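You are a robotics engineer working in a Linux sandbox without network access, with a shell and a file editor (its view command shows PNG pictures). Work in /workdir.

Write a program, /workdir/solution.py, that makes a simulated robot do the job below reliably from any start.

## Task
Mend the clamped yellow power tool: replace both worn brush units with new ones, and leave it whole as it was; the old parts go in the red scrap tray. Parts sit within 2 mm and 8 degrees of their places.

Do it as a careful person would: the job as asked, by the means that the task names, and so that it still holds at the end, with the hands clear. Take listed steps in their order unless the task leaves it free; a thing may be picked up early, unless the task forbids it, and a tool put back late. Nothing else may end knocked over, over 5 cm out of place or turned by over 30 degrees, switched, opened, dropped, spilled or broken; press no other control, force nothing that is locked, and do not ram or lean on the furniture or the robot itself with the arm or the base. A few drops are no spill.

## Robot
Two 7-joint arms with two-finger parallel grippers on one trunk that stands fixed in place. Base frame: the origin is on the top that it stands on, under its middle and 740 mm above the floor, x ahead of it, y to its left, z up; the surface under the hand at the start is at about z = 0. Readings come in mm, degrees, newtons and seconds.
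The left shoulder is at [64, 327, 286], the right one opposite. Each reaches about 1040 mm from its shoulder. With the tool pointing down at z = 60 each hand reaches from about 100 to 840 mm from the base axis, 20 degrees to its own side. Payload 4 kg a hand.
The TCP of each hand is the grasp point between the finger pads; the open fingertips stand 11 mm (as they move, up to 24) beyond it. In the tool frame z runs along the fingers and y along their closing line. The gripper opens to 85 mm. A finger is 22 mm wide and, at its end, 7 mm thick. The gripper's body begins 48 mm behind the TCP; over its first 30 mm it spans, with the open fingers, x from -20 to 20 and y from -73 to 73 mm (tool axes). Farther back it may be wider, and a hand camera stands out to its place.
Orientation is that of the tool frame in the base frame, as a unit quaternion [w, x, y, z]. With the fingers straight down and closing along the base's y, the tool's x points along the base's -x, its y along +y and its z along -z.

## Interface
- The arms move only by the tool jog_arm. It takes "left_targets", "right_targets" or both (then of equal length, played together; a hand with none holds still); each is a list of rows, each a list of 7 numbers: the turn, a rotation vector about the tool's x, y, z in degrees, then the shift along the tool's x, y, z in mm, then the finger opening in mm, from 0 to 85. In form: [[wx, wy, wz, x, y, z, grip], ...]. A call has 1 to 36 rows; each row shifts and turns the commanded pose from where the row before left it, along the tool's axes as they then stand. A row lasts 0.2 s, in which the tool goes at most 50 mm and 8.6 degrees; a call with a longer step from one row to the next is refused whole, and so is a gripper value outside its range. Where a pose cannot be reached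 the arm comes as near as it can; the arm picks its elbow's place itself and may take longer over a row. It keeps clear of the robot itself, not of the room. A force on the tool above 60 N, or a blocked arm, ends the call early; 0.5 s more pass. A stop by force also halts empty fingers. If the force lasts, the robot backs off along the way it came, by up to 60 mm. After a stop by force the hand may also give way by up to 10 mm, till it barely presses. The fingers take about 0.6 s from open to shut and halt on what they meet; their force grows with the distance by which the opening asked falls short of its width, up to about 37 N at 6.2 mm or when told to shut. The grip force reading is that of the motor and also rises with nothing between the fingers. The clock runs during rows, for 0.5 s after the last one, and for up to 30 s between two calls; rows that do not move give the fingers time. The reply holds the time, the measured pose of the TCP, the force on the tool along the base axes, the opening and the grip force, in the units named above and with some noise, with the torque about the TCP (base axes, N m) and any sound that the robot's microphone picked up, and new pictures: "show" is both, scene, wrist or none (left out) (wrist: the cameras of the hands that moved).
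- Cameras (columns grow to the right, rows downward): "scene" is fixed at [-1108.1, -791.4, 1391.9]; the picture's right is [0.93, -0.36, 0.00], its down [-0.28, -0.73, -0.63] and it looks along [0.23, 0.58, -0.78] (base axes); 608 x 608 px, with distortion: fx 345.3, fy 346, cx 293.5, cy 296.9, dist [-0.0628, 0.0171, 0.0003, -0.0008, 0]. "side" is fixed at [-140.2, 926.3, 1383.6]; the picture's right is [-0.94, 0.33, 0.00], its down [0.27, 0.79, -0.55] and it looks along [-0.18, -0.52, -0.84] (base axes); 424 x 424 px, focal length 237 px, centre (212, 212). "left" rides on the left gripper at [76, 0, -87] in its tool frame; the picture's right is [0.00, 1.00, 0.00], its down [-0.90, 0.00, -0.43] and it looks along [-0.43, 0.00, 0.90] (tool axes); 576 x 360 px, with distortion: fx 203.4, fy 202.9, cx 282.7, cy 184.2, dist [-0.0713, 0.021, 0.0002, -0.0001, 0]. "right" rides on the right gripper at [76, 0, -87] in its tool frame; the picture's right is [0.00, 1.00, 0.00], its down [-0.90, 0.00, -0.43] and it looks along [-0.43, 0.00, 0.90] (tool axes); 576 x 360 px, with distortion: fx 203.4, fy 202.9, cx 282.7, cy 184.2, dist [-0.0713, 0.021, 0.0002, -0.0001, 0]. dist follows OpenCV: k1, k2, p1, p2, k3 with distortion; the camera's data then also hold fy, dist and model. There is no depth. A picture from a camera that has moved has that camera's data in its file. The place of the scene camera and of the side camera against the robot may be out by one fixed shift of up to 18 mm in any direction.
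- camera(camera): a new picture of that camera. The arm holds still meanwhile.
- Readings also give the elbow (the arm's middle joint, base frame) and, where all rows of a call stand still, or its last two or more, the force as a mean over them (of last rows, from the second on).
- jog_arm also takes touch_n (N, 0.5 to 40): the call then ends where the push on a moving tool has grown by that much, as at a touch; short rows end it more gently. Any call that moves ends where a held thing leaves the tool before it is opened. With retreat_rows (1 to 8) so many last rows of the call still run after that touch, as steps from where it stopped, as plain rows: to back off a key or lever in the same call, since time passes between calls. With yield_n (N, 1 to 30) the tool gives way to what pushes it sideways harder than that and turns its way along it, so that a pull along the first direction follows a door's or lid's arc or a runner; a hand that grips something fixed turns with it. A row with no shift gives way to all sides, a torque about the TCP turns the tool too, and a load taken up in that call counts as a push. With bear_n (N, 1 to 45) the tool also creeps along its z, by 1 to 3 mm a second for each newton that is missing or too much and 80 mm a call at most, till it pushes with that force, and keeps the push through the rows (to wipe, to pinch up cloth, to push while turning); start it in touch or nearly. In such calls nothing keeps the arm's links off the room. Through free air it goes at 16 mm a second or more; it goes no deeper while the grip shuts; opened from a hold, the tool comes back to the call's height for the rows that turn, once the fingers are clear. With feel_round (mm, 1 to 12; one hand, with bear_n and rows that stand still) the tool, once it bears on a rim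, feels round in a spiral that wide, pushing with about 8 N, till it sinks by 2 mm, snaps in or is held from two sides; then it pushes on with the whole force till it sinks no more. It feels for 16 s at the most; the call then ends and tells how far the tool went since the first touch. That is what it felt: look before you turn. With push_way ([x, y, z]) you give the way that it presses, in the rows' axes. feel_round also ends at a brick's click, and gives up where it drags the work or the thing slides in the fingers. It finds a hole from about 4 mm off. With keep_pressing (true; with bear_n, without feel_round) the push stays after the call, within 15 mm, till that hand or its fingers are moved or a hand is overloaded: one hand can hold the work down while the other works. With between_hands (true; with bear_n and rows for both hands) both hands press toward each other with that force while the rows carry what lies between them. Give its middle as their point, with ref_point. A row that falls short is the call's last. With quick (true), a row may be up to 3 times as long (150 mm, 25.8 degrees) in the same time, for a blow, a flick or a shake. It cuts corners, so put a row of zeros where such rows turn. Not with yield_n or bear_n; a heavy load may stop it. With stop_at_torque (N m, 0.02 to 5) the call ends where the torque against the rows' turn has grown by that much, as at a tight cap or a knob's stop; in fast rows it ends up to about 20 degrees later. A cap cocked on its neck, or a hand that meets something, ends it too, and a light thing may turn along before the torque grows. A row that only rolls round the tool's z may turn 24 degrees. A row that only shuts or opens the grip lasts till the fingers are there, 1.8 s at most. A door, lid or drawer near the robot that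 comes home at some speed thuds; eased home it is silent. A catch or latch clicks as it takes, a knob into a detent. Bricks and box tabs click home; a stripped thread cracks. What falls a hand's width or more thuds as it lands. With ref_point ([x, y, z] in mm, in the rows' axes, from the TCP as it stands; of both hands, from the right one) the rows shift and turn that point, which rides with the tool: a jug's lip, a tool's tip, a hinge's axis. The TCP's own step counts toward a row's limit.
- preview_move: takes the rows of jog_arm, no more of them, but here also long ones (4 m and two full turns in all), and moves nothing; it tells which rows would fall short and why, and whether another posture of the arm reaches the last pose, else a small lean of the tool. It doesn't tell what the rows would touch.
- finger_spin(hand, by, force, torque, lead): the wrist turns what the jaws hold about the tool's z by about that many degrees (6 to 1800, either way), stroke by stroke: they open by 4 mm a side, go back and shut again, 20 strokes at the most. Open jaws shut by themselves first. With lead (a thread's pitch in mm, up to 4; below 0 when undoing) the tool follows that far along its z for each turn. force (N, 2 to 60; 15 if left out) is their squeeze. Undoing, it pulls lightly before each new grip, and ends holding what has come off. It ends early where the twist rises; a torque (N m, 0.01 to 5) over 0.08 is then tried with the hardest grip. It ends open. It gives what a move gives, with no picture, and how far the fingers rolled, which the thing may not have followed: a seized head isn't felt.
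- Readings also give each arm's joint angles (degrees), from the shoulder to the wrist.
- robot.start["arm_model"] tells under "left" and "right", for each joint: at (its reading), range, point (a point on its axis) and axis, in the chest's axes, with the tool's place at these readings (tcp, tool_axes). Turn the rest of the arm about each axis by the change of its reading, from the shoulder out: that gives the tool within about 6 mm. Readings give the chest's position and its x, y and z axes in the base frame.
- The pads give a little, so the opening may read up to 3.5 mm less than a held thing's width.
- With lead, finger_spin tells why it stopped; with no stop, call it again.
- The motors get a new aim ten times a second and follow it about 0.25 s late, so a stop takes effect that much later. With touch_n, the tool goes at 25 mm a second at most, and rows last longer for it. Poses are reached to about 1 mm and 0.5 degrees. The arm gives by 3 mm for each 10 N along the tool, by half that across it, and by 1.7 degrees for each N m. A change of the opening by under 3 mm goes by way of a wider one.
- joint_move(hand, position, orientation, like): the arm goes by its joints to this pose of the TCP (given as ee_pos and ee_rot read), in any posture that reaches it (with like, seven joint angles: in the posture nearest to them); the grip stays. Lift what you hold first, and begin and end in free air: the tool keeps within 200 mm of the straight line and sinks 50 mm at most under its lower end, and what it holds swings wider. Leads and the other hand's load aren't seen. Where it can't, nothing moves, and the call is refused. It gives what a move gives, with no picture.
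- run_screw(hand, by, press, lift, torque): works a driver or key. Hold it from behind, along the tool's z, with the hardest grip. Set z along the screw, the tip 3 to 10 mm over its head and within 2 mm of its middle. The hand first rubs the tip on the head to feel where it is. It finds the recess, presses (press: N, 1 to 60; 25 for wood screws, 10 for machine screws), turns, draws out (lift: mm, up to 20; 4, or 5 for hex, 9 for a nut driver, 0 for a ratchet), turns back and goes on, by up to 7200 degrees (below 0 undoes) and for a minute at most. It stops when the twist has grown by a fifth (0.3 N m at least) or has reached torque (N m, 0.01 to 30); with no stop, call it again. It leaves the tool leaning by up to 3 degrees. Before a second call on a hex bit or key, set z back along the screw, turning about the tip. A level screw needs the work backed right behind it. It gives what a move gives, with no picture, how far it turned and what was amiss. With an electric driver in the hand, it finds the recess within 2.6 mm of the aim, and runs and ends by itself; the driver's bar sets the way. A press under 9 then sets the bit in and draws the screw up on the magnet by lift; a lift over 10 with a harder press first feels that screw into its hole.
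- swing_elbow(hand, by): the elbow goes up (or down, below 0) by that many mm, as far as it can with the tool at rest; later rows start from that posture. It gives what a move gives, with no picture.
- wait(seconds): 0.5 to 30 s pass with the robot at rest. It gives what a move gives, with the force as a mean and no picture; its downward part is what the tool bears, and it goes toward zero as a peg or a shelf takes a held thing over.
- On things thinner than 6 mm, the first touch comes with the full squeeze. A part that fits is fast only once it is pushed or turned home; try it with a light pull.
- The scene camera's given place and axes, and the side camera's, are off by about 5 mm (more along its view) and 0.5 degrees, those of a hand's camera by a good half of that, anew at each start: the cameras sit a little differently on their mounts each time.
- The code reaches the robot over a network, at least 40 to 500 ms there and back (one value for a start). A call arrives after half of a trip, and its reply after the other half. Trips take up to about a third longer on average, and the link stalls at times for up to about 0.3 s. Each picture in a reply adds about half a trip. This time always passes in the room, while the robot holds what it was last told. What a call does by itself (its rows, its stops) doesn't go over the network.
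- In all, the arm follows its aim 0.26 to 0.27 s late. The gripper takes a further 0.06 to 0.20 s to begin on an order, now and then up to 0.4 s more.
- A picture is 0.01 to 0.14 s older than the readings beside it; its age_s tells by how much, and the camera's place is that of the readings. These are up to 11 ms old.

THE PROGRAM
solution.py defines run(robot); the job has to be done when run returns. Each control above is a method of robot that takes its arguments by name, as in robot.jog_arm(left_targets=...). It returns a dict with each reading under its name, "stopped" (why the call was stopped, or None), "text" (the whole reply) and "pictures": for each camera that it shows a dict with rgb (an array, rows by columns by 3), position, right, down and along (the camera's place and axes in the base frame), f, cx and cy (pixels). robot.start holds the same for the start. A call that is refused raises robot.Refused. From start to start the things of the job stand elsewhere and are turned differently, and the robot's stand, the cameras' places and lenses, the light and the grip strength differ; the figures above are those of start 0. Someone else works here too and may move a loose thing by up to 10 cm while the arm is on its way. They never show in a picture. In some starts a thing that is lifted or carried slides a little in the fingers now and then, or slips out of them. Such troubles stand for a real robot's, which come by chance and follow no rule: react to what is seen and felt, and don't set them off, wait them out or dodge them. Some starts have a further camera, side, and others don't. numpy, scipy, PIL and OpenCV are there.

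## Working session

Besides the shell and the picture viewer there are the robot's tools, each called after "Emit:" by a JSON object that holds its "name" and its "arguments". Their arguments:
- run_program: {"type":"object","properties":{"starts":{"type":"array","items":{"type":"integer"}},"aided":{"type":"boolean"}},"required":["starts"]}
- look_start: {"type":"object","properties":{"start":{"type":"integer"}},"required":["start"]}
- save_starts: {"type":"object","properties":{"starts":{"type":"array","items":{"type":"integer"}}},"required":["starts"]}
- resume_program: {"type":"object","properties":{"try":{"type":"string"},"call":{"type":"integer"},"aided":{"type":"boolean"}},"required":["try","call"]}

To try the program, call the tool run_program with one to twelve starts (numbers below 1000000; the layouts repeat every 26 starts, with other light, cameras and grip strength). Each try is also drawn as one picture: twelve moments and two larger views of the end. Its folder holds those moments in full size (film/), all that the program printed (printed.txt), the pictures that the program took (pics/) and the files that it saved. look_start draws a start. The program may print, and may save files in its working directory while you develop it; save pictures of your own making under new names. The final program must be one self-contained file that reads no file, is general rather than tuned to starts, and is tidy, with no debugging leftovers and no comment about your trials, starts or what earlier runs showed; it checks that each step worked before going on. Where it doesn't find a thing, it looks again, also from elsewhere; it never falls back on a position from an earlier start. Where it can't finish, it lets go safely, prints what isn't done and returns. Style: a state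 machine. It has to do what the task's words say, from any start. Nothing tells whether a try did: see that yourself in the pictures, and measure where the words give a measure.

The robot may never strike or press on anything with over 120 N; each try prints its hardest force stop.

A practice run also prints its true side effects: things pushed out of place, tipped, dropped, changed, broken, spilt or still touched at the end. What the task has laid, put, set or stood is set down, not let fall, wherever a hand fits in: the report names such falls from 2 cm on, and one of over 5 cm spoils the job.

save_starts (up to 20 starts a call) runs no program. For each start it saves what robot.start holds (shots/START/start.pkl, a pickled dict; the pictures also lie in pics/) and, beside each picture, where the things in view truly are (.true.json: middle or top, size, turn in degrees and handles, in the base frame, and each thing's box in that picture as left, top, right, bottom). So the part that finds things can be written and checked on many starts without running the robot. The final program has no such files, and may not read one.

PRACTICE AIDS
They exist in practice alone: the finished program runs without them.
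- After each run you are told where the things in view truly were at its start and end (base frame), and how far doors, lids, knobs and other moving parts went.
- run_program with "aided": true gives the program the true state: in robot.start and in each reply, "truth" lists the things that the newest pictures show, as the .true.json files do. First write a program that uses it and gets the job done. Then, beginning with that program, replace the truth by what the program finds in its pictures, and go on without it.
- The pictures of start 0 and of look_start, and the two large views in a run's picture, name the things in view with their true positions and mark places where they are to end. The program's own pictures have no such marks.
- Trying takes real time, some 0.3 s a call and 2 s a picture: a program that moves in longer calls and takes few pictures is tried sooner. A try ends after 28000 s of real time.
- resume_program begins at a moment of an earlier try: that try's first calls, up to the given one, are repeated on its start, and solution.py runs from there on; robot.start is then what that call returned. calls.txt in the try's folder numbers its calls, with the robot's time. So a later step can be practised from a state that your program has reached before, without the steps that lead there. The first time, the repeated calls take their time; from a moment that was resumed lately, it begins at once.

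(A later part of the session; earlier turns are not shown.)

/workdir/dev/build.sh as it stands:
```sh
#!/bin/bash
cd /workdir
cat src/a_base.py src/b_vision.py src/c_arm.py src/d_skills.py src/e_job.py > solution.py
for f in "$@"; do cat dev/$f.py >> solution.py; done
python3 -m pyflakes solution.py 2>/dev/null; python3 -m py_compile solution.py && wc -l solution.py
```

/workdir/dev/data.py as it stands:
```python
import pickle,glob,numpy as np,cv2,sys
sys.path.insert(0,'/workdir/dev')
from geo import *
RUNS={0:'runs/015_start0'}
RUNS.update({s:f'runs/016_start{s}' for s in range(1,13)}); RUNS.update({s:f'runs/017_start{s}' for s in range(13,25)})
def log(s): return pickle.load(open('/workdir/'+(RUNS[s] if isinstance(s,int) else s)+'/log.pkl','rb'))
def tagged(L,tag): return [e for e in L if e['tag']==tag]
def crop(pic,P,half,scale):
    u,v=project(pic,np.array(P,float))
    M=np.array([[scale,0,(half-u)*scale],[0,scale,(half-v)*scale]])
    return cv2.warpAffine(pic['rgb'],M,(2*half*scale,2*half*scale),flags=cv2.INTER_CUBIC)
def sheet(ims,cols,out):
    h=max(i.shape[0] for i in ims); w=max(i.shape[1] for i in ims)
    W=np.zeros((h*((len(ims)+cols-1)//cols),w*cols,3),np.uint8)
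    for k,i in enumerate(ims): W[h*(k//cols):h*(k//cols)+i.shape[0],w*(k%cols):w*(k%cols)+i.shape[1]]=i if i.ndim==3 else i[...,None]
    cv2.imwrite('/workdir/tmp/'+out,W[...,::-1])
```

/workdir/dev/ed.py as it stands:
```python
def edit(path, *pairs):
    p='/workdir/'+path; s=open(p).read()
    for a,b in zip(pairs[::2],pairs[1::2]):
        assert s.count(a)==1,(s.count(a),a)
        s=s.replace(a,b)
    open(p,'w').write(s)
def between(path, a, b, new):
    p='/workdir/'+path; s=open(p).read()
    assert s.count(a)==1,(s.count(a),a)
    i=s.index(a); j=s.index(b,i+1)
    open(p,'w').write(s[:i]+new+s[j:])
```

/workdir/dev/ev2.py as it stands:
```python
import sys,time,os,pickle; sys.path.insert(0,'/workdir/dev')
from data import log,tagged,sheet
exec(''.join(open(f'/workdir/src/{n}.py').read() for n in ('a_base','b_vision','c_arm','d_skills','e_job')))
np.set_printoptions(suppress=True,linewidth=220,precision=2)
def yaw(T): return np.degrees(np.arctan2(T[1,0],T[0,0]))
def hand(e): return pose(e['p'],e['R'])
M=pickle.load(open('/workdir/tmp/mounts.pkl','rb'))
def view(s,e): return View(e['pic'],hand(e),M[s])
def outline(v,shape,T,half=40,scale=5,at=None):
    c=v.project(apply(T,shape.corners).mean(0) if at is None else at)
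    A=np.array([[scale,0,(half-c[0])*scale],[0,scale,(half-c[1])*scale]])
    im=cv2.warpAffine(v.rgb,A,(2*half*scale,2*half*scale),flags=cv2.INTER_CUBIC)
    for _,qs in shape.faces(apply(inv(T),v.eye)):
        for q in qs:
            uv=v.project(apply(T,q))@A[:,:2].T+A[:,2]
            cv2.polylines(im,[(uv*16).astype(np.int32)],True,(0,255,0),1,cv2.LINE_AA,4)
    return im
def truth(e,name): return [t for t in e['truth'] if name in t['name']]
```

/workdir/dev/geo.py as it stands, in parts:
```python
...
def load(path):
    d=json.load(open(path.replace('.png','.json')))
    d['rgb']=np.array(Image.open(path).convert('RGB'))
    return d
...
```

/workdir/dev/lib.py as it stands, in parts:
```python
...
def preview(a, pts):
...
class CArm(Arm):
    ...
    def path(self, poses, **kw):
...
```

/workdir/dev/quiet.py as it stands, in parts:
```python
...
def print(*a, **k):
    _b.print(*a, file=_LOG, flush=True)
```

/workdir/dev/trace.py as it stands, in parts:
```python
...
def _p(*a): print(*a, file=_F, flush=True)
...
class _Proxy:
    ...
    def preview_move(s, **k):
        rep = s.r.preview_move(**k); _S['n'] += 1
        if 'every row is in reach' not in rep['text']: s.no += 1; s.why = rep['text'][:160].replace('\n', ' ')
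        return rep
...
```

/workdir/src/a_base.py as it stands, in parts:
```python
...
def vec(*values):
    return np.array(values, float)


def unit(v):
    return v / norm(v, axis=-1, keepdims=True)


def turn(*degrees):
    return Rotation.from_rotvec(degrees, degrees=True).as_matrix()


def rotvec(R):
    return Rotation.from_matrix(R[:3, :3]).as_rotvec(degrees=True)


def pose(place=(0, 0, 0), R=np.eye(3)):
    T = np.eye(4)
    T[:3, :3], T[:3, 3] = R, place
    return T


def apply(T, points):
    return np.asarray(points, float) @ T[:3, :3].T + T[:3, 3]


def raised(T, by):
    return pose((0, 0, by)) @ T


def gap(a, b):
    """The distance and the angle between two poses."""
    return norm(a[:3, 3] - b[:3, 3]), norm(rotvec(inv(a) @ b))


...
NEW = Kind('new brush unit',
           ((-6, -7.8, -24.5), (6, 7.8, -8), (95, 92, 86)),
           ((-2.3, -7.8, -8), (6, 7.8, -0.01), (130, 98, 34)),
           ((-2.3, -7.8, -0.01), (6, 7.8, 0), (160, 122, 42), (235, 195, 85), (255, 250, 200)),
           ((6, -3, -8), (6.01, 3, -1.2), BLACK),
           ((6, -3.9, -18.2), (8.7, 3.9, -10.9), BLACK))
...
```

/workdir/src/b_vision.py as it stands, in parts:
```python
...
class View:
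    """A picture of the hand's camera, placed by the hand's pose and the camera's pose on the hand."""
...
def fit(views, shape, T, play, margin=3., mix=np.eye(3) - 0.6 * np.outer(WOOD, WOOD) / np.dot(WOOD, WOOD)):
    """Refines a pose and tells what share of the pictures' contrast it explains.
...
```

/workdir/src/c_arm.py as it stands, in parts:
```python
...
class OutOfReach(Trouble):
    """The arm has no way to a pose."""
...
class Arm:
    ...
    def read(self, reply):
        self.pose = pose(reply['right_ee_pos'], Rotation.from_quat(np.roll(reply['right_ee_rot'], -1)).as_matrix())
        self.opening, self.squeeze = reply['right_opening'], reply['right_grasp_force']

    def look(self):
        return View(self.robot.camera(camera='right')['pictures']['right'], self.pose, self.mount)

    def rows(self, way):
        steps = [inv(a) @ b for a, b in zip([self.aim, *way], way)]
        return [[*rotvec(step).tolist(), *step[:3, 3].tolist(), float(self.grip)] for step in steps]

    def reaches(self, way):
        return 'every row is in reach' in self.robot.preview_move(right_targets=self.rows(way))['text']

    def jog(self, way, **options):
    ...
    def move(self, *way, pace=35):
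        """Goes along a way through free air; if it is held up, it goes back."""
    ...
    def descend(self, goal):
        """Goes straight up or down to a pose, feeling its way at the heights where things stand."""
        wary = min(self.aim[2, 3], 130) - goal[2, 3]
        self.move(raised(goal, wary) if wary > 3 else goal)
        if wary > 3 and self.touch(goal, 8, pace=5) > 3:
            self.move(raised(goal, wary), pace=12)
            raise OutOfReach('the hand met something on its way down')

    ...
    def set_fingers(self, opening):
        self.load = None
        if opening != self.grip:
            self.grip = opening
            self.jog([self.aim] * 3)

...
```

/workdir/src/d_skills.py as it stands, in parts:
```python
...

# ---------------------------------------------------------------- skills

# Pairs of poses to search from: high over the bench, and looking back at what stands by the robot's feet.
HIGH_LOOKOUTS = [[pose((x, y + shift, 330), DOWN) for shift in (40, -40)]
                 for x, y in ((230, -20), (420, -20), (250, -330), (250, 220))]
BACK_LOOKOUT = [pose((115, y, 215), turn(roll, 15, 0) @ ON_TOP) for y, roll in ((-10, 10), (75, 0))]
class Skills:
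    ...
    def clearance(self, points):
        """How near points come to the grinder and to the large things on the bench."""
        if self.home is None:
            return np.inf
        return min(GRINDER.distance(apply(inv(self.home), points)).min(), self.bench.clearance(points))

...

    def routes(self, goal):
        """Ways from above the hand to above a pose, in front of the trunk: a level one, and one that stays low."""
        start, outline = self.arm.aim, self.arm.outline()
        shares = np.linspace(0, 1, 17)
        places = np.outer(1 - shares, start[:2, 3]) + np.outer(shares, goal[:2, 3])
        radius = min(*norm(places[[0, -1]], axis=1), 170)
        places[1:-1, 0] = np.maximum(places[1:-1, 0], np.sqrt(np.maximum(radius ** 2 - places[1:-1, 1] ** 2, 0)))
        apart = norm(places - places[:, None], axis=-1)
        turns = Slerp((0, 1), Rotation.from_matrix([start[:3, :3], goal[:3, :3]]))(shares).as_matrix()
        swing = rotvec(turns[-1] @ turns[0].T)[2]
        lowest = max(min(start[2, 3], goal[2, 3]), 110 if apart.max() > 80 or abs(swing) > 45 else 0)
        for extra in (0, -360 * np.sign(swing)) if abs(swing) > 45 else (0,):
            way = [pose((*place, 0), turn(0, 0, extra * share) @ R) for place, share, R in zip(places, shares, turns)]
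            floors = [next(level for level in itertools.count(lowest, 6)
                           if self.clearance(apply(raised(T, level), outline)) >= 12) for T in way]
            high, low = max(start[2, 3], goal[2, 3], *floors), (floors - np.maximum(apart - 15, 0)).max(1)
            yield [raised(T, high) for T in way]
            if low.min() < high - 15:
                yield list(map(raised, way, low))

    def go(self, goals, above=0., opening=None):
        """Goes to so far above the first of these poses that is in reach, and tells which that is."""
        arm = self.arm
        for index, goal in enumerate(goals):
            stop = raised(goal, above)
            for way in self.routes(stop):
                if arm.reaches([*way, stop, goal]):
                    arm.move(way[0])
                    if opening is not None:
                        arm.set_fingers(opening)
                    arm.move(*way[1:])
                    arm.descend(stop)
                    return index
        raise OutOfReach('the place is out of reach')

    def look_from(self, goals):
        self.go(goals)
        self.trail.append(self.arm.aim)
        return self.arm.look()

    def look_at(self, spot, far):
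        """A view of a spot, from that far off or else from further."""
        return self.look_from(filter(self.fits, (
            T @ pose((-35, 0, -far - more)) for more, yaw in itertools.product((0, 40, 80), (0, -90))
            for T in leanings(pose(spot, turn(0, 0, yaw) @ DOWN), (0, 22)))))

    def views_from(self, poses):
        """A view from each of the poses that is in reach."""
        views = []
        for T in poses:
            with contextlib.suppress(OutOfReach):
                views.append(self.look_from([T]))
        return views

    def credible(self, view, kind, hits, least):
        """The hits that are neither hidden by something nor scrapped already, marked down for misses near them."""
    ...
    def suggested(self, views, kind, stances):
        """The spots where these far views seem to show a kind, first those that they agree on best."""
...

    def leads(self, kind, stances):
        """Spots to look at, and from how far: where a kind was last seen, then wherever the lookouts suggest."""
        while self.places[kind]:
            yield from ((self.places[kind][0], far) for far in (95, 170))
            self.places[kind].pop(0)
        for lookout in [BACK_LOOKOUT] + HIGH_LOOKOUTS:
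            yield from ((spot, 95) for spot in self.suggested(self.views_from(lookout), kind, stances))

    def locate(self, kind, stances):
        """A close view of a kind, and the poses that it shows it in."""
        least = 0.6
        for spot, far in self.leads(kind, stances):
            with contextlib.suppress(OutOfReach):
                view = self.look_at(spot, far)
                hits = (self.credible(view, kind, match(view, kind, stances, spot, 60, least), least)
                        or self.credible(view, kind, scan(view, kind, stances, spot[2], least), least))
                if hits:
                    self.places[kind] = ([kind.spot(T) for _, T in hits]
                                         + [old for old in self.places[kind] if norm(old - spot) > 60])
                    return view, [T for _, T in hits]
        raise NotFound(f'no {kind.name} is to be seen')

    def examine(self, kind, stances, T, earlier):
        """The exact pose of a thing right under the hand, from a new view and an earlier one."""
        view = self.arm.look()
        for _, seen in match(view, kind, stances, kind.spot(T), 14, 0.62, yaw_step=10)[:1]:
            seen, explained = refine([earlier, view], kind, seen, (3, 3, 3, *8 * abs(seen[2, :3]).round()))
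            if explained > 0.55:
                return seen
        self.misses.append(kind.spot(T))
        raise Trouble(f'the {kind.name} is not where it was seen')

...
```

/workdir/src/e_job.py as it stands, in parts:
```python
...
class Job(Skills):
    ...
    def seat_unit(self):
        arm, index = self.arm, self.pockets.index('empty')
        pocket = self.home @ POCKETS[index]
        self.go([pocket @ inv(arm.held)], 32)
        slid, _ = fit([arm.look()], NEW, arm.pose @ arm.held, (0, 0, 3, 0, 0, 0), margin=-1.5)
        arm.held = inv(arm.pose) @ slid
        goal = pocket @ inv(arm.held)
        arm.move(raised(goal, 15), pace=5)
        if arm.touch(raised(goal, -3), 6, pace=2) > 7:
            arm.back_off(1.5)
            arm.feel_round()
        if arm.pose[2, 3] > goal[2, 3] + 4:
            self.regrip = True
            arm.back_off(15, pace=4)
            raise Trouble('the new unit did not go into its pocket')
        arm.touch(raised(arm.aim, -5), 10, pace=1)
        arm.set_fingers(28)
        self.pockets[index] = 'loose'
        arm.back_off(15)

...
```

```bash
cd /workdir; f=runs/023_start14/log.txt; n=$(grep -n "^== fetch_unit" $f | sed -n 1p | cut -d: -f1); sed -n "$n,\$p" $f | grep -E "look|match|scan|fit|==" | sed 's/| worn[^|]*//g; s/| red[^|]*//; s/| tail[^|]*//' | cut -c1-200 | head -40
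cat > /tmp/t1.py <<'EOF'
exec(open('/workdir/dev/ev2.py').read())
import glob
for d in sorted(glob.glob('/workdir/runs/02[23]_start*')):
    L=log(d[len('/workdir/'):])
    for e in L:
        if e['tag']=='seat_unit':
            v=View(e['pic'],hand(e),e['mount']); T=hand(e)@e['held']
            t=[t for t in truth(e,'new') if t['centre'][2]>75]
            out=[]
            for play in ((0,0,3,0,0,0),(0,0,3,6,0,0),(0,1,3,6,0,0)):
                S,q=fit([v],NEW,T,play,margin=-1.5); D=inv(T)@S
                out.append(f'{D[:3,3].round(1)} {rotvec(D)[0]:.1f} q{q:.2f}')
            print(d[-11:],t[0]['tilt'] if t else None,*out,sep=' | ')
EOF
python3 /tmp/t1.py
```

```text
== fetch_unit cover=parked ['empty', 'empty'] scrapped=2 real 291 tail[[318,-324]] new [[19,219],[-2,180]] worn[[17,-208]] scra[[34,-208]]
   look 17 | new  [0.0, 178.0, 17.0] y-119.0 t0 | new  [21.0, 217.0, 17.0] y-111.0 t0 
      match new brush unit 0.81 [ 25.2 216.4  24.5] yaw 165.0 z[0. 0. 1.] | 0.78 [  2.9 175.7  24.5] yaw 150.0 z[0. 0. 1.]
   look 18 | new  [0.0, 178.0, 17.0] y-119.0 t0 | new  [21.0, 217.0, 17.0] y-111.0 t0 
      match new brush unit 0.76 [ 25.  215.6  24.5] yaw 160.0 z[0. 0. 1.]
      fit 2v [ 23.5 215.7  27.6] yaw 159.0 z[0. 0. 1.] q 0.86 moved [1.5 0.4 3.1]
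   look 19 | new  [0.0, 178.0, 17.0] y-119.0 t0 | new  [21.0, 217.0, 17.0] y-111.0 t0 
      fit 1v [ 24.3 215.8  27.6] yaw 160.9 z[0. 0. 1.] q 0.74 moved [-0.8 -0.4  0. ]
== seat_unit cover=parked ['empty', 'empty'] scrapped=2 real 328 tail[[318,-324]] new [[2,176]] worn[[17,-208]] scra[[34,-208]]
   look 20 | new  [167.0, 17.0, 93.0] y-90.0 t0 
      fit 1v [169.3  16.7 104.7] yaw -179.9 z[0. 0. 1.] q 0.90 moved [0. 0. 1.]
== press_unit cover=parked ['loose', 'empty'] scrapped=2 real 356 tail[[318,-324]] new [[2,176]] worn[[17,-208]] scra[[34,-208]]
== check_pockets cover=parked ['new', 'empty'] scrapped=2 real 370 tail[[318,-324]] new [[2,176]] worn[[17,-208]] scra[[34,-208]]
   look 21 | new  [168.0, 17.0, 59.0] y-90.0 t0 
== fetch_unit cover=parked ['new', 'empty'] scrapped=2 real 379 tail[[318,-324]] new [[2,176]] worn[[17,-208]] scra[[34,-208]]
   look 22 | new  [0.0, 178.0, 17.0] y-119.0 t0 | new  [168.0, 17.0, 59.0] y-90.0 t0 
      match new brush unit 0.90 [  2.9 177.3  24.5] yaw 150.0 z[0. 0. 1.]
   look 23 | new  [24.0, 212.0, 17.0] y-119.0 t0 
      match new brush unit 
== fetch_unit cover=parked ['new', 'empty'] scrapped=2 real 407 tail[[318,-324]] new [[2,178]] worn[[17,-208]] scra[[34,-208]]
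   look 24 | new  [24.0, 212.0, 17.0] y-119.0 t0 
      match new brush unit 0.76 [ 28.3 214.1  24.5] yaw 165.0 z[0. 0. 1.]
   look 25 | new  [24.0, 212.0, 17.0] y-119.0 t0 
      match new brush unit 0.71 [ 28.5 211.7  24.5] yaw 160.0 z[0. 0. 1.]
      fit 2v [ 25.5 211.4  29.2] yaw 152.1 z[0. 0. 1.] q 0.86 moved [2.7 1.3 4.7]
   look 26 | new  [24.0, 212.0, 17.0] y-119.0 t0 
      fit 1v [ 26.7 211.6  29.2] yaw 151.4 z[0. 0. 1.] q 0.73 moved [-1.  -0.7  0. ]
== seat_unit cover=parked ['new', 'empty'] scrapped=2 real 439 tail[[318,-324]] worn[[17,-208]] scra[[34,-208]]
   look 27 | new  [134.0, 17.0, 91.0] y90.0 t1 | new  [168.0, 17.0, 59.0] y-90.0 t0 
      fit 1v [132.9  16.7 105. ] yaw 0.0 z[ 0. -0.  1.] q 0.82 moved [0.  0.  1.1]
== press_unit cover=parked ['new', 'loose'] scrapped=2 real 465 tail[[318,-324]] worn[[17,-208]] scra[[34,-208]]
== check_pockets cover=parked ['new', 'new'] scrapped=2 real 475 tail[[318,-324]] worn[[17,-208]] scra[[34,-208]]
   look 28 | new  [134.0, 17.0, 59.0] y90.0 t0 | new  [168.0, 17.0, 59.0] y-90.0 t0 
== fetch_cover cover=parked ['new', 'new'] scrapped=2 real 483 tail[[318,-324]] worn[[17,-208]] scra[[34,-208]]
   look 29 
      match tail cover 0.94 [ 318.  -324.    26.3] yaw 0.0 z[0. 0. 1.]
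   look 30 
      match tail cover 0.87 [ 318.  -324.    26.3] yaw 0.0 z[0. 0. 1.]
      fit 2v [ 317.6 -323.6   27.1] yaw 0.6 z[0. 0. 1.] q 0.98 moved [-0.4  0.4  0.8]
   look 31 
022_start16 | 1 | [ 0.   0.  -0.1] -0.0 q0.83 | [ 0.   0.  -0.1] -1.0 q0.84 | [ 0.   0.1 -0. ] -1.4 q0.84
022_start16 | 1 | [ 0.   0.  -0.7] 0.0 q0.77 | [ 0.   0.  -0.8] -1.6 q0.77 | [-0.  -0.3 -0.8] -0.4 q0.78
022_start21 | 1 | [ 0.   0.  -0.3] -0.0 q0.73 | [ 0.   0.  -0.3] 1.8 q0.77 | [ 0.   0.  -0.3] 1.8 q0.77
/022_start3 | 1 | [ 0.   0.  -0.1] 0.0 q0.82 | [ 0.   0.  -0.1] 1.0 q0.83 | [ 0.  -0.3  0. ] 2.0 q0.84
/022_start3 | 1 | [ 0.  -0.  -0.5] 0.0 q0.77 | [-0.   0.  -0.6] -0.5 q0.77 | [ 0.  -0.2 -0.7] 0.7 q0.74
/022_start6 | 0 | [ 0.   0.  -1.5] -0.0 q0.80 | [ 0.  -0.  -1.5] -1.5 q0.82 | [ 0.  -0.5 -1.5] 0.5 q0.83
/022_start6 | 1 | [ 0.   0.  -2.4] -0.0 q0.81 | [ 0.   0.  -2.4] -1.4 q0.81 | [ 0.  -0.3 -2.4] 0.0 q0.83
/023_start0 | 0 | [0. 0. 0.] 0.0 q0.84 | [0. 0. 0.] 0.6 q0.84 | [ 0.  -0.1  0. ] 0.9 q0.84
/023_start0 | 1 | [ 0.  0. -0.] 0.0 q0.72 | [ 0.  0. -0.] 0.1 q0.72 | [ 0.   0.1 -0. ] -0.2 q0.72
023_start10 | 0 | [-0.  -0.   0.5] 0.0 q0.79 | [ 0.  -0.   0.5] 0.4 q0.80 | [ 0.  -0.3  0.6] 1.5 q0.80
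023_start10 | 1 | [-0.   0.   0.6] -0.0 q0.78 | [0.  0.  0.6] -0.6 q0.78 | [ 0.  -0.2  0.5] 0.2 q0.75
023_start11 | 1 | [-0.   0.  -0.3] -0.0 q0.88 | [ 0.  -0.  -0.3] -0.9 q0.88 | [-0.  -0.3 -0.4] 0.3 q0.88
023_start11 | 1 | [0.  0.  0.3] 0.0 q0.68 | [0.  0.  0.3] -0.9 q0.68 | [ 0.  -0.4 -0.3] 0.5 q0.69
023_start14 | 0 | [0. 0. 1.] 0.0 q0.90 | [0. 0. 1.] -0.5 q0.90 | [ 0.  -0.2  1. ] 0.5 q0.90
023_start14 | 1 | [0.  0.  1.1] 0.0 q0.82 | [0.  0.  1.1] 0.3 q0.82 | [ 0.  -0.3  1.1] 1.3 q0.83
/023_start2 | 0 | [0. 0. 0.] -0.0 q0.86 | [0. 0. 0.] 0.3 q0.87 | [ 0.  -0.2  0.4] 1.0 q0.86
/023_start2 | 1 | [-0.   0.  -0.8] 0.0 q0.68 | [-0.   0.  -0.8] 0.2 q0.68 | [-0.  -0.4 -0.2] 1.7 q0.71
023_start20 | 1 | [0.  0.  0.7] 0.0 q0.83 | [0.  0.  0.7] -1.0 q0.83 | [ 0.  -0.2  0.7] -0.0 q0.84
023_start20 | 1 | [-0.   0.  -0.3] 0.0 q0.68 | [-0.   0.  -0.3] -0.8 q0.69 | [-0.  -0.3 -0.1] 0.5 q0.71
023_start21 | 0 | [0.  0.  0.9] -0.0 q0.79 | [0.  0.  0.9] 0.1 q0.80 | [ 0.  -0.2  0.8] 0.9 q0.78
023_start21 | 5 | [ 0.   0.  -0.5] -0.0 q0.55 | [-0.   0.  -0.2] 4.5 q0.60 | [-0.   0.3 -0.5] 3.4 q0.60
023_start21 | 0 | [ 0.  0. -0.] 0.0 q0.67 | [ 0.  0. -0.] -0.3 q0.67 | [ 0.  -0.1 -0. ] 0.3 q0.68
/023_start4 | 1 | [0.  0.  1.1] -0.0 q0.87 | [0.  0.  1.1] 0.7 q0.88 | [0.  0.1 1.1] 0.4 q0.88
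/023_start4 | 0 | [ 0.   0.  -0.2] -0.0 q0.77 | [ 0.   0.  -0.2] 0.2 q0.77 | [ 0.  -0.4 -0.3] 1.9 q0.78
/023_start5 | 1 | [0.  0.  0.4] -0.0 q0.80 | [ 0.  -0.   0.3] -1.1 q0.81 | [ 0.  -0.3  0.4] 0.0 q0.82
/023_start5 | 0 | [ 0.  0. -0.] 0.0 q0.65 | [ 0.  0. -0.] 0.1 q0.65 | [ 0.  -0.5 -0.4] 2.3 q0.68
/023_start7 | 1 | [ 0. -0.  1.] 0.0 q0.85 | [ 0. -0.  1.] -0.6 q0.85 | [ 0.  -0.5  1. ] 1.6 q0.86
/023_start7 | 1 | [ 0.   0.  -0.5] -0.0 q0.67 | [ 0.   0.  -0.6] -1.7 q0.67 | [ 0.  -0.2 -0.2] -1.1 q0.72
/023_start8 | 0 | [ 0.   0.  -0.9] 0.0 q0.83 | [ 0.   0.  -0.9] 0.1 q0.83 | [ 0.  -0.3 -0.9] 1.2 q0.83
/023_start8 | 0 | [ 0.  -0.  -0.6] 0.0 q0.67 | [ 0.  -0.  -0.6] -0.6 q0.67 | [ 0.  -0.4 -0.5] 1.0 q0.68
/023_start9 | 0 | [-0.  -0.  -2.2] 0.0 q0.82 | [ 0.  -0.  -2.2] -0.2 q0.83 | [ 0.  -0.1 -2.2] 0.3 q0.83
/023_start9 | 0 | [ 0.   0.  -2.3] 0.0 q0.65 | [-0.   0.  -2.3] -0.0 q0.65 | [-0.  -0.  -2.4] -0.2 q0.65
```

View /workdir/runs/023_start21/film.png

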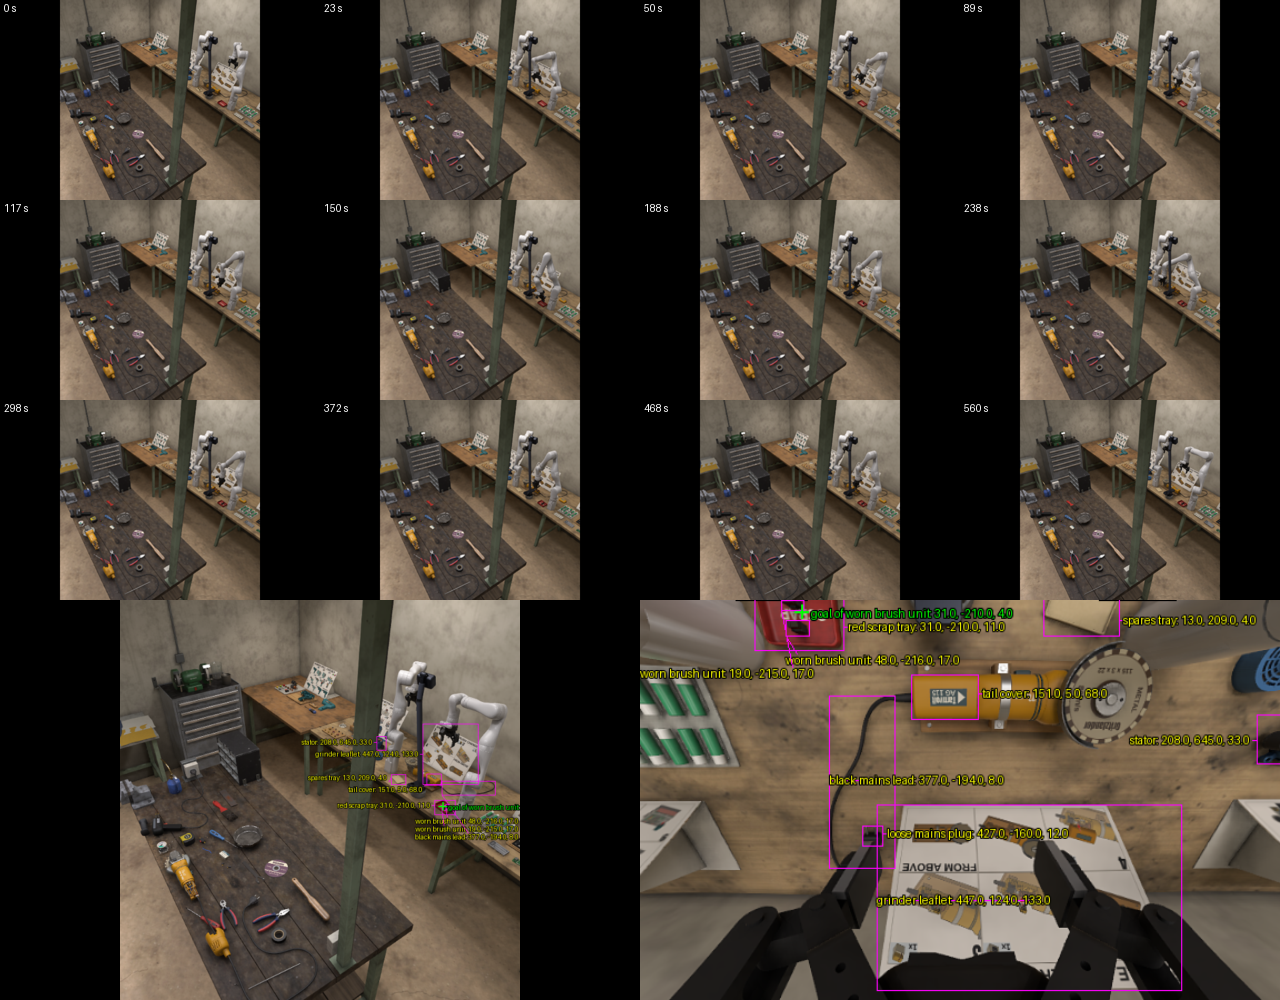

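```bash
cd /workdir; grep -h "refused" runs/02[0-3]*/log.txt | sed 's/.*(row [0-9]*: //; s/short by [0-9.]* mm and [0-9.]* degrees//' | cut -c1-110 | sort | uniq -c | sort -rn | head; grep -rh "no clear posture" runs/0*/printed.txt runs/0*/log.txt 2>/dev/null | awk '{print length($0) ": " $0}' | sort -rn | head -3 | cut -c1-700;  grep -rh "another posture" runs/0*/printed.txt runs/0*/log.txt 2>/dev/null | awk '{print length($0) ": " $0}' | sort -rn | head -3 | cut -c1-700; python3 -c "import scipy; print(scipy.__version__)"
```

```text
     11 joint 6, 7 at its end (1 is at the shoulder); ; 
      8 the arm would meet the robot's body; ; no clear posture reache
      7 joint 6, 7 at its end (1 is at the shoulder); ; another posture of t
      3 the arm would meet the other arm; ; another posture of the arm reaches the last pose)
      3 joint 4 at its end (1 is at the shoulder); ; another posture of the arm reaches the 
      2 the arm would meet the robot's body; ; no clear posture reaches the last pose from 
      2 joint 6, 7 at its end (1 is at the shoulder); ; another posture of the
      2 joint 4 at its end (1 is at the shoulder); ; no clear posture reache
      2 joint 4 at its end (1 is at the shoulder); ; another
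      2 joint 4 at its end (1 is at the shoulder); ; 
534: [ 23. 229.  45.] {'stopped': None, 'text': 'right hand would fall short: row 1, 2 (row 1: the arm would meet the other arm; short by 26.0 mm and 3.0 degrees; no clear posture reaches the last pose from here; it does with the tool turned by [12.0, 9.0, 0.0] degrees about the base axes)', 'right hand would fall short': 'row 1, 2 (row 1: the arm would meet the other arm; short by 26.0 mm and 3.0 degrees; no clear posture reaches the last pose from here; it does with the tool turned by [12.0, 9.0, 0.0] degrees about the base axes)'}
379: [ 0. 80. 45.] {'stopped': None, 'text': "right hand would fall short: row 1, 2 (row 1: the arm would meet the robot's body; short by 5.0 mm and 0.0 degrees; no clear posture reaches the last pose from here)", 'right hand would fall short': "row 1, 2 (row 1: the arm would meet the robot's body; short by 5.0 mm and 0.0 degrees; no clear posture reaches the last pose from here)"}
267:      left hand would fall short: row 1, 2, 3, 4 (row 1: joint 6, 7 at its end (1 is at the shoulder); short by 23.0 mm and 39.0 degrees; no clear posture reaches the last pose from here; it does with the tool turned by [-21.0, -21.0, 0.0] degrees about the base axes)
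186:       previews refused 54 right hand would fall short: row 1, 13, 14, 15, 16, 17, 18, 19 (row 1: the arm would meet the other arm; short by 11.0 mm and 0.0 degrees; another posture of th
186:       previews refused 12 right hand would fall short: row 6, 7, 8, 9, 10, 11, 18, 19 (row 6: the arm would meet the robot's body; short by 6.0 mm and 11.0 degrees; another posture of th
185:       previews refused 2 right hand would fall short: row 16, 17, 18, 19 (row 16: joint 6, 7 at its end (1 is at the shoulder); short by 18.0 mm and 9.0 degrees; another posture of the 
1.16.1
```

```bash
cd /workdir; cat > /tmp/e2.py <<'EOF'
import sys; sys.path.insert(0,'/workdir/dev')
from ed import *
between('src/d_skills.py', "    def routes(self, goal):", "    def look_from(self, goals", '''    def routes(self, goal):
        """Ways from above the hand to above a pose, in front of the trunk, each one level and then staying low."""
        start, outline = self.arm.aim, self.arm.outline()
        shares = np.linspace(0, 1, 17)
        places = np.outer(1 - shares, start[:2, 3]) + np.outer(shares, goal[:2, 3])
        radius = min(*norm(places[[0, -1]], axis=1), 170)
        places[1:-1, 0] = np.maximum(places[1:-1, 0], np.sqrt(np.maximum(radius ** 2 - places[1:-1, 1] ** 2, 0)))
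        apart = norm(places - places[:, None], axis=-1)
        for turns in turnings(start[:3, :3], goal[:3, :3], shares):
            way = [pose((*place, 0), R) for place, R in zip(places, turns)]
            lowest = max(min(start[2, 3], goal[2, 3]), 110 if np.greater(gap(way[0], way[-1]), (80, 45)).any() else 0)
            floors = [next(level for level in itertools.count(lowest, 6)
                           if self.clearance(apply(raised(T, level), outline)) >= 12) for T in way]
            high, low = max(start[2, 3], goal[2, 3], *floors), (floors - np.maximum(apart - 15, 0)).max(1)
            yield [raised(T, high) for T in way]
            if low.min() < high - 15:
                yield list(map(raised, way, low))

    def go(self, goals, above=0., opening=None):
        """Goes to so far above the first of these poses that is in reach, and tells which that is."""
        arm = self.arm
        for index, goal in enumerate(goals):
            stop = raised(goal, above)
            for way in self.routes(stop):
                verdict = arm.preview([*way, stop, goal])
                if 'no clear posture' in verdict:
                    break
                if 'every row is in reach' in verdict:
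                    arm.move(way[0])
                    if opening is not None:
                        arm.set_fingers(opening)
                    arm.move(*way[1:])
                    arm.descend(stop)
                    return index
        raise OutOfReach('the place is out of reach')

''')
edit('src/d_skills.py',
"""# ---------------------------------------------------------------- skills
""", """def turnings(start, goal, shares):
    \"\"\"Ways to turn the tool: its z takes the shortest arc, and it rolls either way round, evenly, late or early.\"\"\"
    tilt = unit(np.cross(start[:, 2], goal[:, 2]) + 1e-9) * np.degrees(np.arccos(min(start[:, 2] @ goal[:, 2], 1)))
    roll = rotvec(start.T @ turn(*-tilt) @ goal)[2]
    ways = list(itertools.product((shares, 2 * shares - 1, 2 * shares), (roll, roll - 360 * np.sign(roll))))
    for timing, angle in ways if abs(roll) > 45 else ways[:1]:
        yield [turn(*share * tilt) @ start @ turn(0, 0, part * angle) for share, part in zip(shares, timing.clip(0, 1))]


# ---------------------------------------------------------------- skills
""")
between('src/d_skills.py', "    def leads(self, kind, stances):", "                hits = (self.credible(view, kind, match", '''    def leads(self, kind, stances):
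        """Spots to look at: where a kind was last seen, then wherever wider views suggest."""
        while self.places[kind]:
            yield self.places[kind][0]
            with contextlib.suppress(OutOfReach):
                yield from self.suggested([self.look_at(self.places[kind].pop(0), 220)], kind, stances)
        for lookout in sorted([BACK_LOOKOUT] + HIGH_LOOKOUTS, key=lambda poses: gap(poses[0], self.arm.aim)[0]):
            yield from self.suggested(self.views_from(lookout), kind, stances)

    def locate(self, kind, stances):
        """A close view of a kind, and the poses that it shows it in."""
        least = 0.6
        for spot in self.leads(kind, stances):
            with contextlib.suppress(OutOfReach):
                view = self.look_at(spot, 95)
''')
edit('src/d_skills.py', "14, 0.62, yaw_step=10)", "14, 0.55, yaw_step=10)")
edit('src/c_arm.py', """    def reaches(self, way):
        return 'every row is in reach' in self.robot.preview_move(right_targets=self.rows(way))['text']
""", """    def preview(self, way):
        return self.robot.preview_move(right_targets=self.rows(way))['text']
""")
edit('src/e_job.py', """        slid, _ = fit([arm.look()], NEW, arm.pose @ arm.held, (0, 0, 3, 0, 0, 0), margin=-1.5)
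        arm.held = inv(arm.pose) @ slid
""", """        seen = inv(arm.pose) @ fit([arm.look()], NEW, arm.pose @ arm.held, (0, 0, 3, 6, 0, 0), margin=-1.5)[0]
        askew = gap(seen, arm.held)[1] > 2.5
        arm.held = seen if askew else pose(seen[:3, 3], arm.held[:3, :3])
""")
EOF
python3 /tmp/e2.py
cat > dev/drop.py <<'EOF'


# deliberate drops for testing the recoveries: (state, nth time in that state with a load, share of the level way)
_DROPS = eval(open('/workdir/tmp/drops.txt').read())
def _setup(job):
    import os, re
    start = int(re.search(r'start(\d+)', os.getcwd()).group(1)) if re.search(r'start(\d+)', os.getcwd()) else None
    _p('cwd', os.getcwd()); _S['job'] = job; _S['start'] = start; _S['drops'] = list(_DROPS.get(start, []))
def _meddle(proxy, k):
    arm = _S['job'].arm; rows = k['right_targets']
    if arm.load and _S['drops'] and _S['drops'][0][0] == _S['state']:
        test = _S['drops'][0][1]; T = arm.aim
        for i, r in enumerate(rows):
            T = T @ pose(r[3:6], turn(*r[:3])); x, y, z = T[:3, 3]
            if eval(test):
                _S['drops'].pop(0); _p('   DROP at', T[:3, 3].round()); g = rows[0][6]
                wide = min(85, arm.width + 9); z6 = [0] * 6
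                more = [r[:6] + [wide] for r in rows[i + 1:i + 3]]
                return dict(right_targets=(rows[:i + 1] + more + [z6 + [wide]] * 3 + [z6 + [g]] * 5)[:36])
    return k
EOF
ls runs/023_start21/; head -c 600 runs/023_start21/calls.txt; grep -rn "getcwd" dev/*.py | head
```

```text
calls.txt
film
film.png
log.pkl
log.txt
pics
printed.txt
solution.py
1 0.3 s preview_move
2 3.1 s jog_arm
3 5.2 s jog_arm
4 5.7 s camera
5 6.5 s preview_move
6 8.9 s jog_arm
7 9.4 s camera
8 11.3 s preview_move
9 13.8 s jog_arm
10 16.6 s jog_arm
11 17.1 s camera
12 17.9 s preview_move
13 20.3 s jog_arm
14 22.0 s jog_arm
15 22.5 s camera
16 23.2 s preview_move
17 25.0 s jog_arm
18 29.2 s jog_arm
19 29.7 s camera
20 30.4 s preview_move
21 32.7 s jog_arm
22 34.8 s jog_arm
23 35.2 s camera
24 36.0 s preview_move
25 38.4 s jog_arm
26 40.4 s jog_arm
27 41.9 s jog_arm
28 42.4 s camera
29 43.1 s preview_move
30 45.5 s jog_arm
31 49.7 s jog_arm
32 50.2 s camera
33 50.9 dev/drop.py:7:    start = int(re.search(r'start(\d+)', os.getcwd()).group(1)) if re.search(r'start(\d+)', os.getcwd()) else None
dev/drop.py:8:    _p('cwd', os.getcwd()); _S['job'] = job; _S['start'] = start; _S['drops'] = list(_DROPS.get(start, []))
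```

```bash
cd /workdir; ls shots | tr '\n' ' '; cat > dev/mkdrop.py <<'EOF'
"""usage: mkdrop.py "{start: [(state, test), ...]}" -> dev/drop.py"""
import sys, pickle
D = eval(sys.argv[1]); tab = []
for s, d in D.items():
    st = pickle.load(open(f'/workdir/shots/{s}/start.pkl', 'rb'))
    tab.append((list(map(float, st['left_ee_pos'])) + list(map(float, st['right_ee_pos'])), d))
open('/workdir/dev/drop.py', 'w').write(f'''

_DROPS = {tab!r}
def _setup(job):
    st = job.arm.robot.start; key = vec(*st['left_ee_pos'], *st['right_ee_pos'])
    best = min(_DROPS, key=lambda d: norm(key - d[0]))
    _S['job'] = job; _S['drops'] = list(best[1]) if norm(key - best[0]) < 3 else []; _p('drops', _S['drops'])
def _meddle(proxy, k):
    arm = _S['job'].arm; rows = k['right_targets']
    if arm.load and _S['drops'] and _S['drops'][0][0] == _S['state']:
        test = _S['drops'][0][1]; T = arm.aim
        for i, r in enumerate(rows):
            T = T @ pose(r[3:6], turn(*r[:3])); x, y, z = T[:3, 3]
            if eval(test):
                _S['drops'].pop(0); _p('   DROP at', T[:3, 3].round()); g = rows[0][6]
                wide = min(85, arm.width + 9); z6 = [0] * 6
                more = [r[:6] + [wide] for r in rows[i:i + 1]]
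                return dict(right_targets=(rows[:i] + more + [z6 + [wide]] * 3 + [z6 + [g]] * 5)[:36])
    return k
''')
EOF
python3 dev/mkdrop.py "{1:[('seat_unit','y<110')], 12:[('seat_unit','y<60')], 13:[('seat_unit','y<30 and z<125')], 15:[('fetch_unit','z>55'),('seat_unit','z>125')], 17:[('scrap_unit','y<-30')], 18:[('scrap_unit','y<-110')], 19:[('scrap_unit','z>135')], 22:[('set_aside','y<-50')], 23:[('set_aside','y<-160')], 24:[('open_cover','z>100')], 25:[('close_cover','y>-30')], 3:[('scrap_unit','y<-175'),('close_cover','y>-200')]}" && dev/build.sh trace drop
```

```text
0 1 10 11 12 13 14 15 16 17 18 19 2 20 21 22 23 24 25 3 4 5 6 7 8 9 1192 solution.py
```

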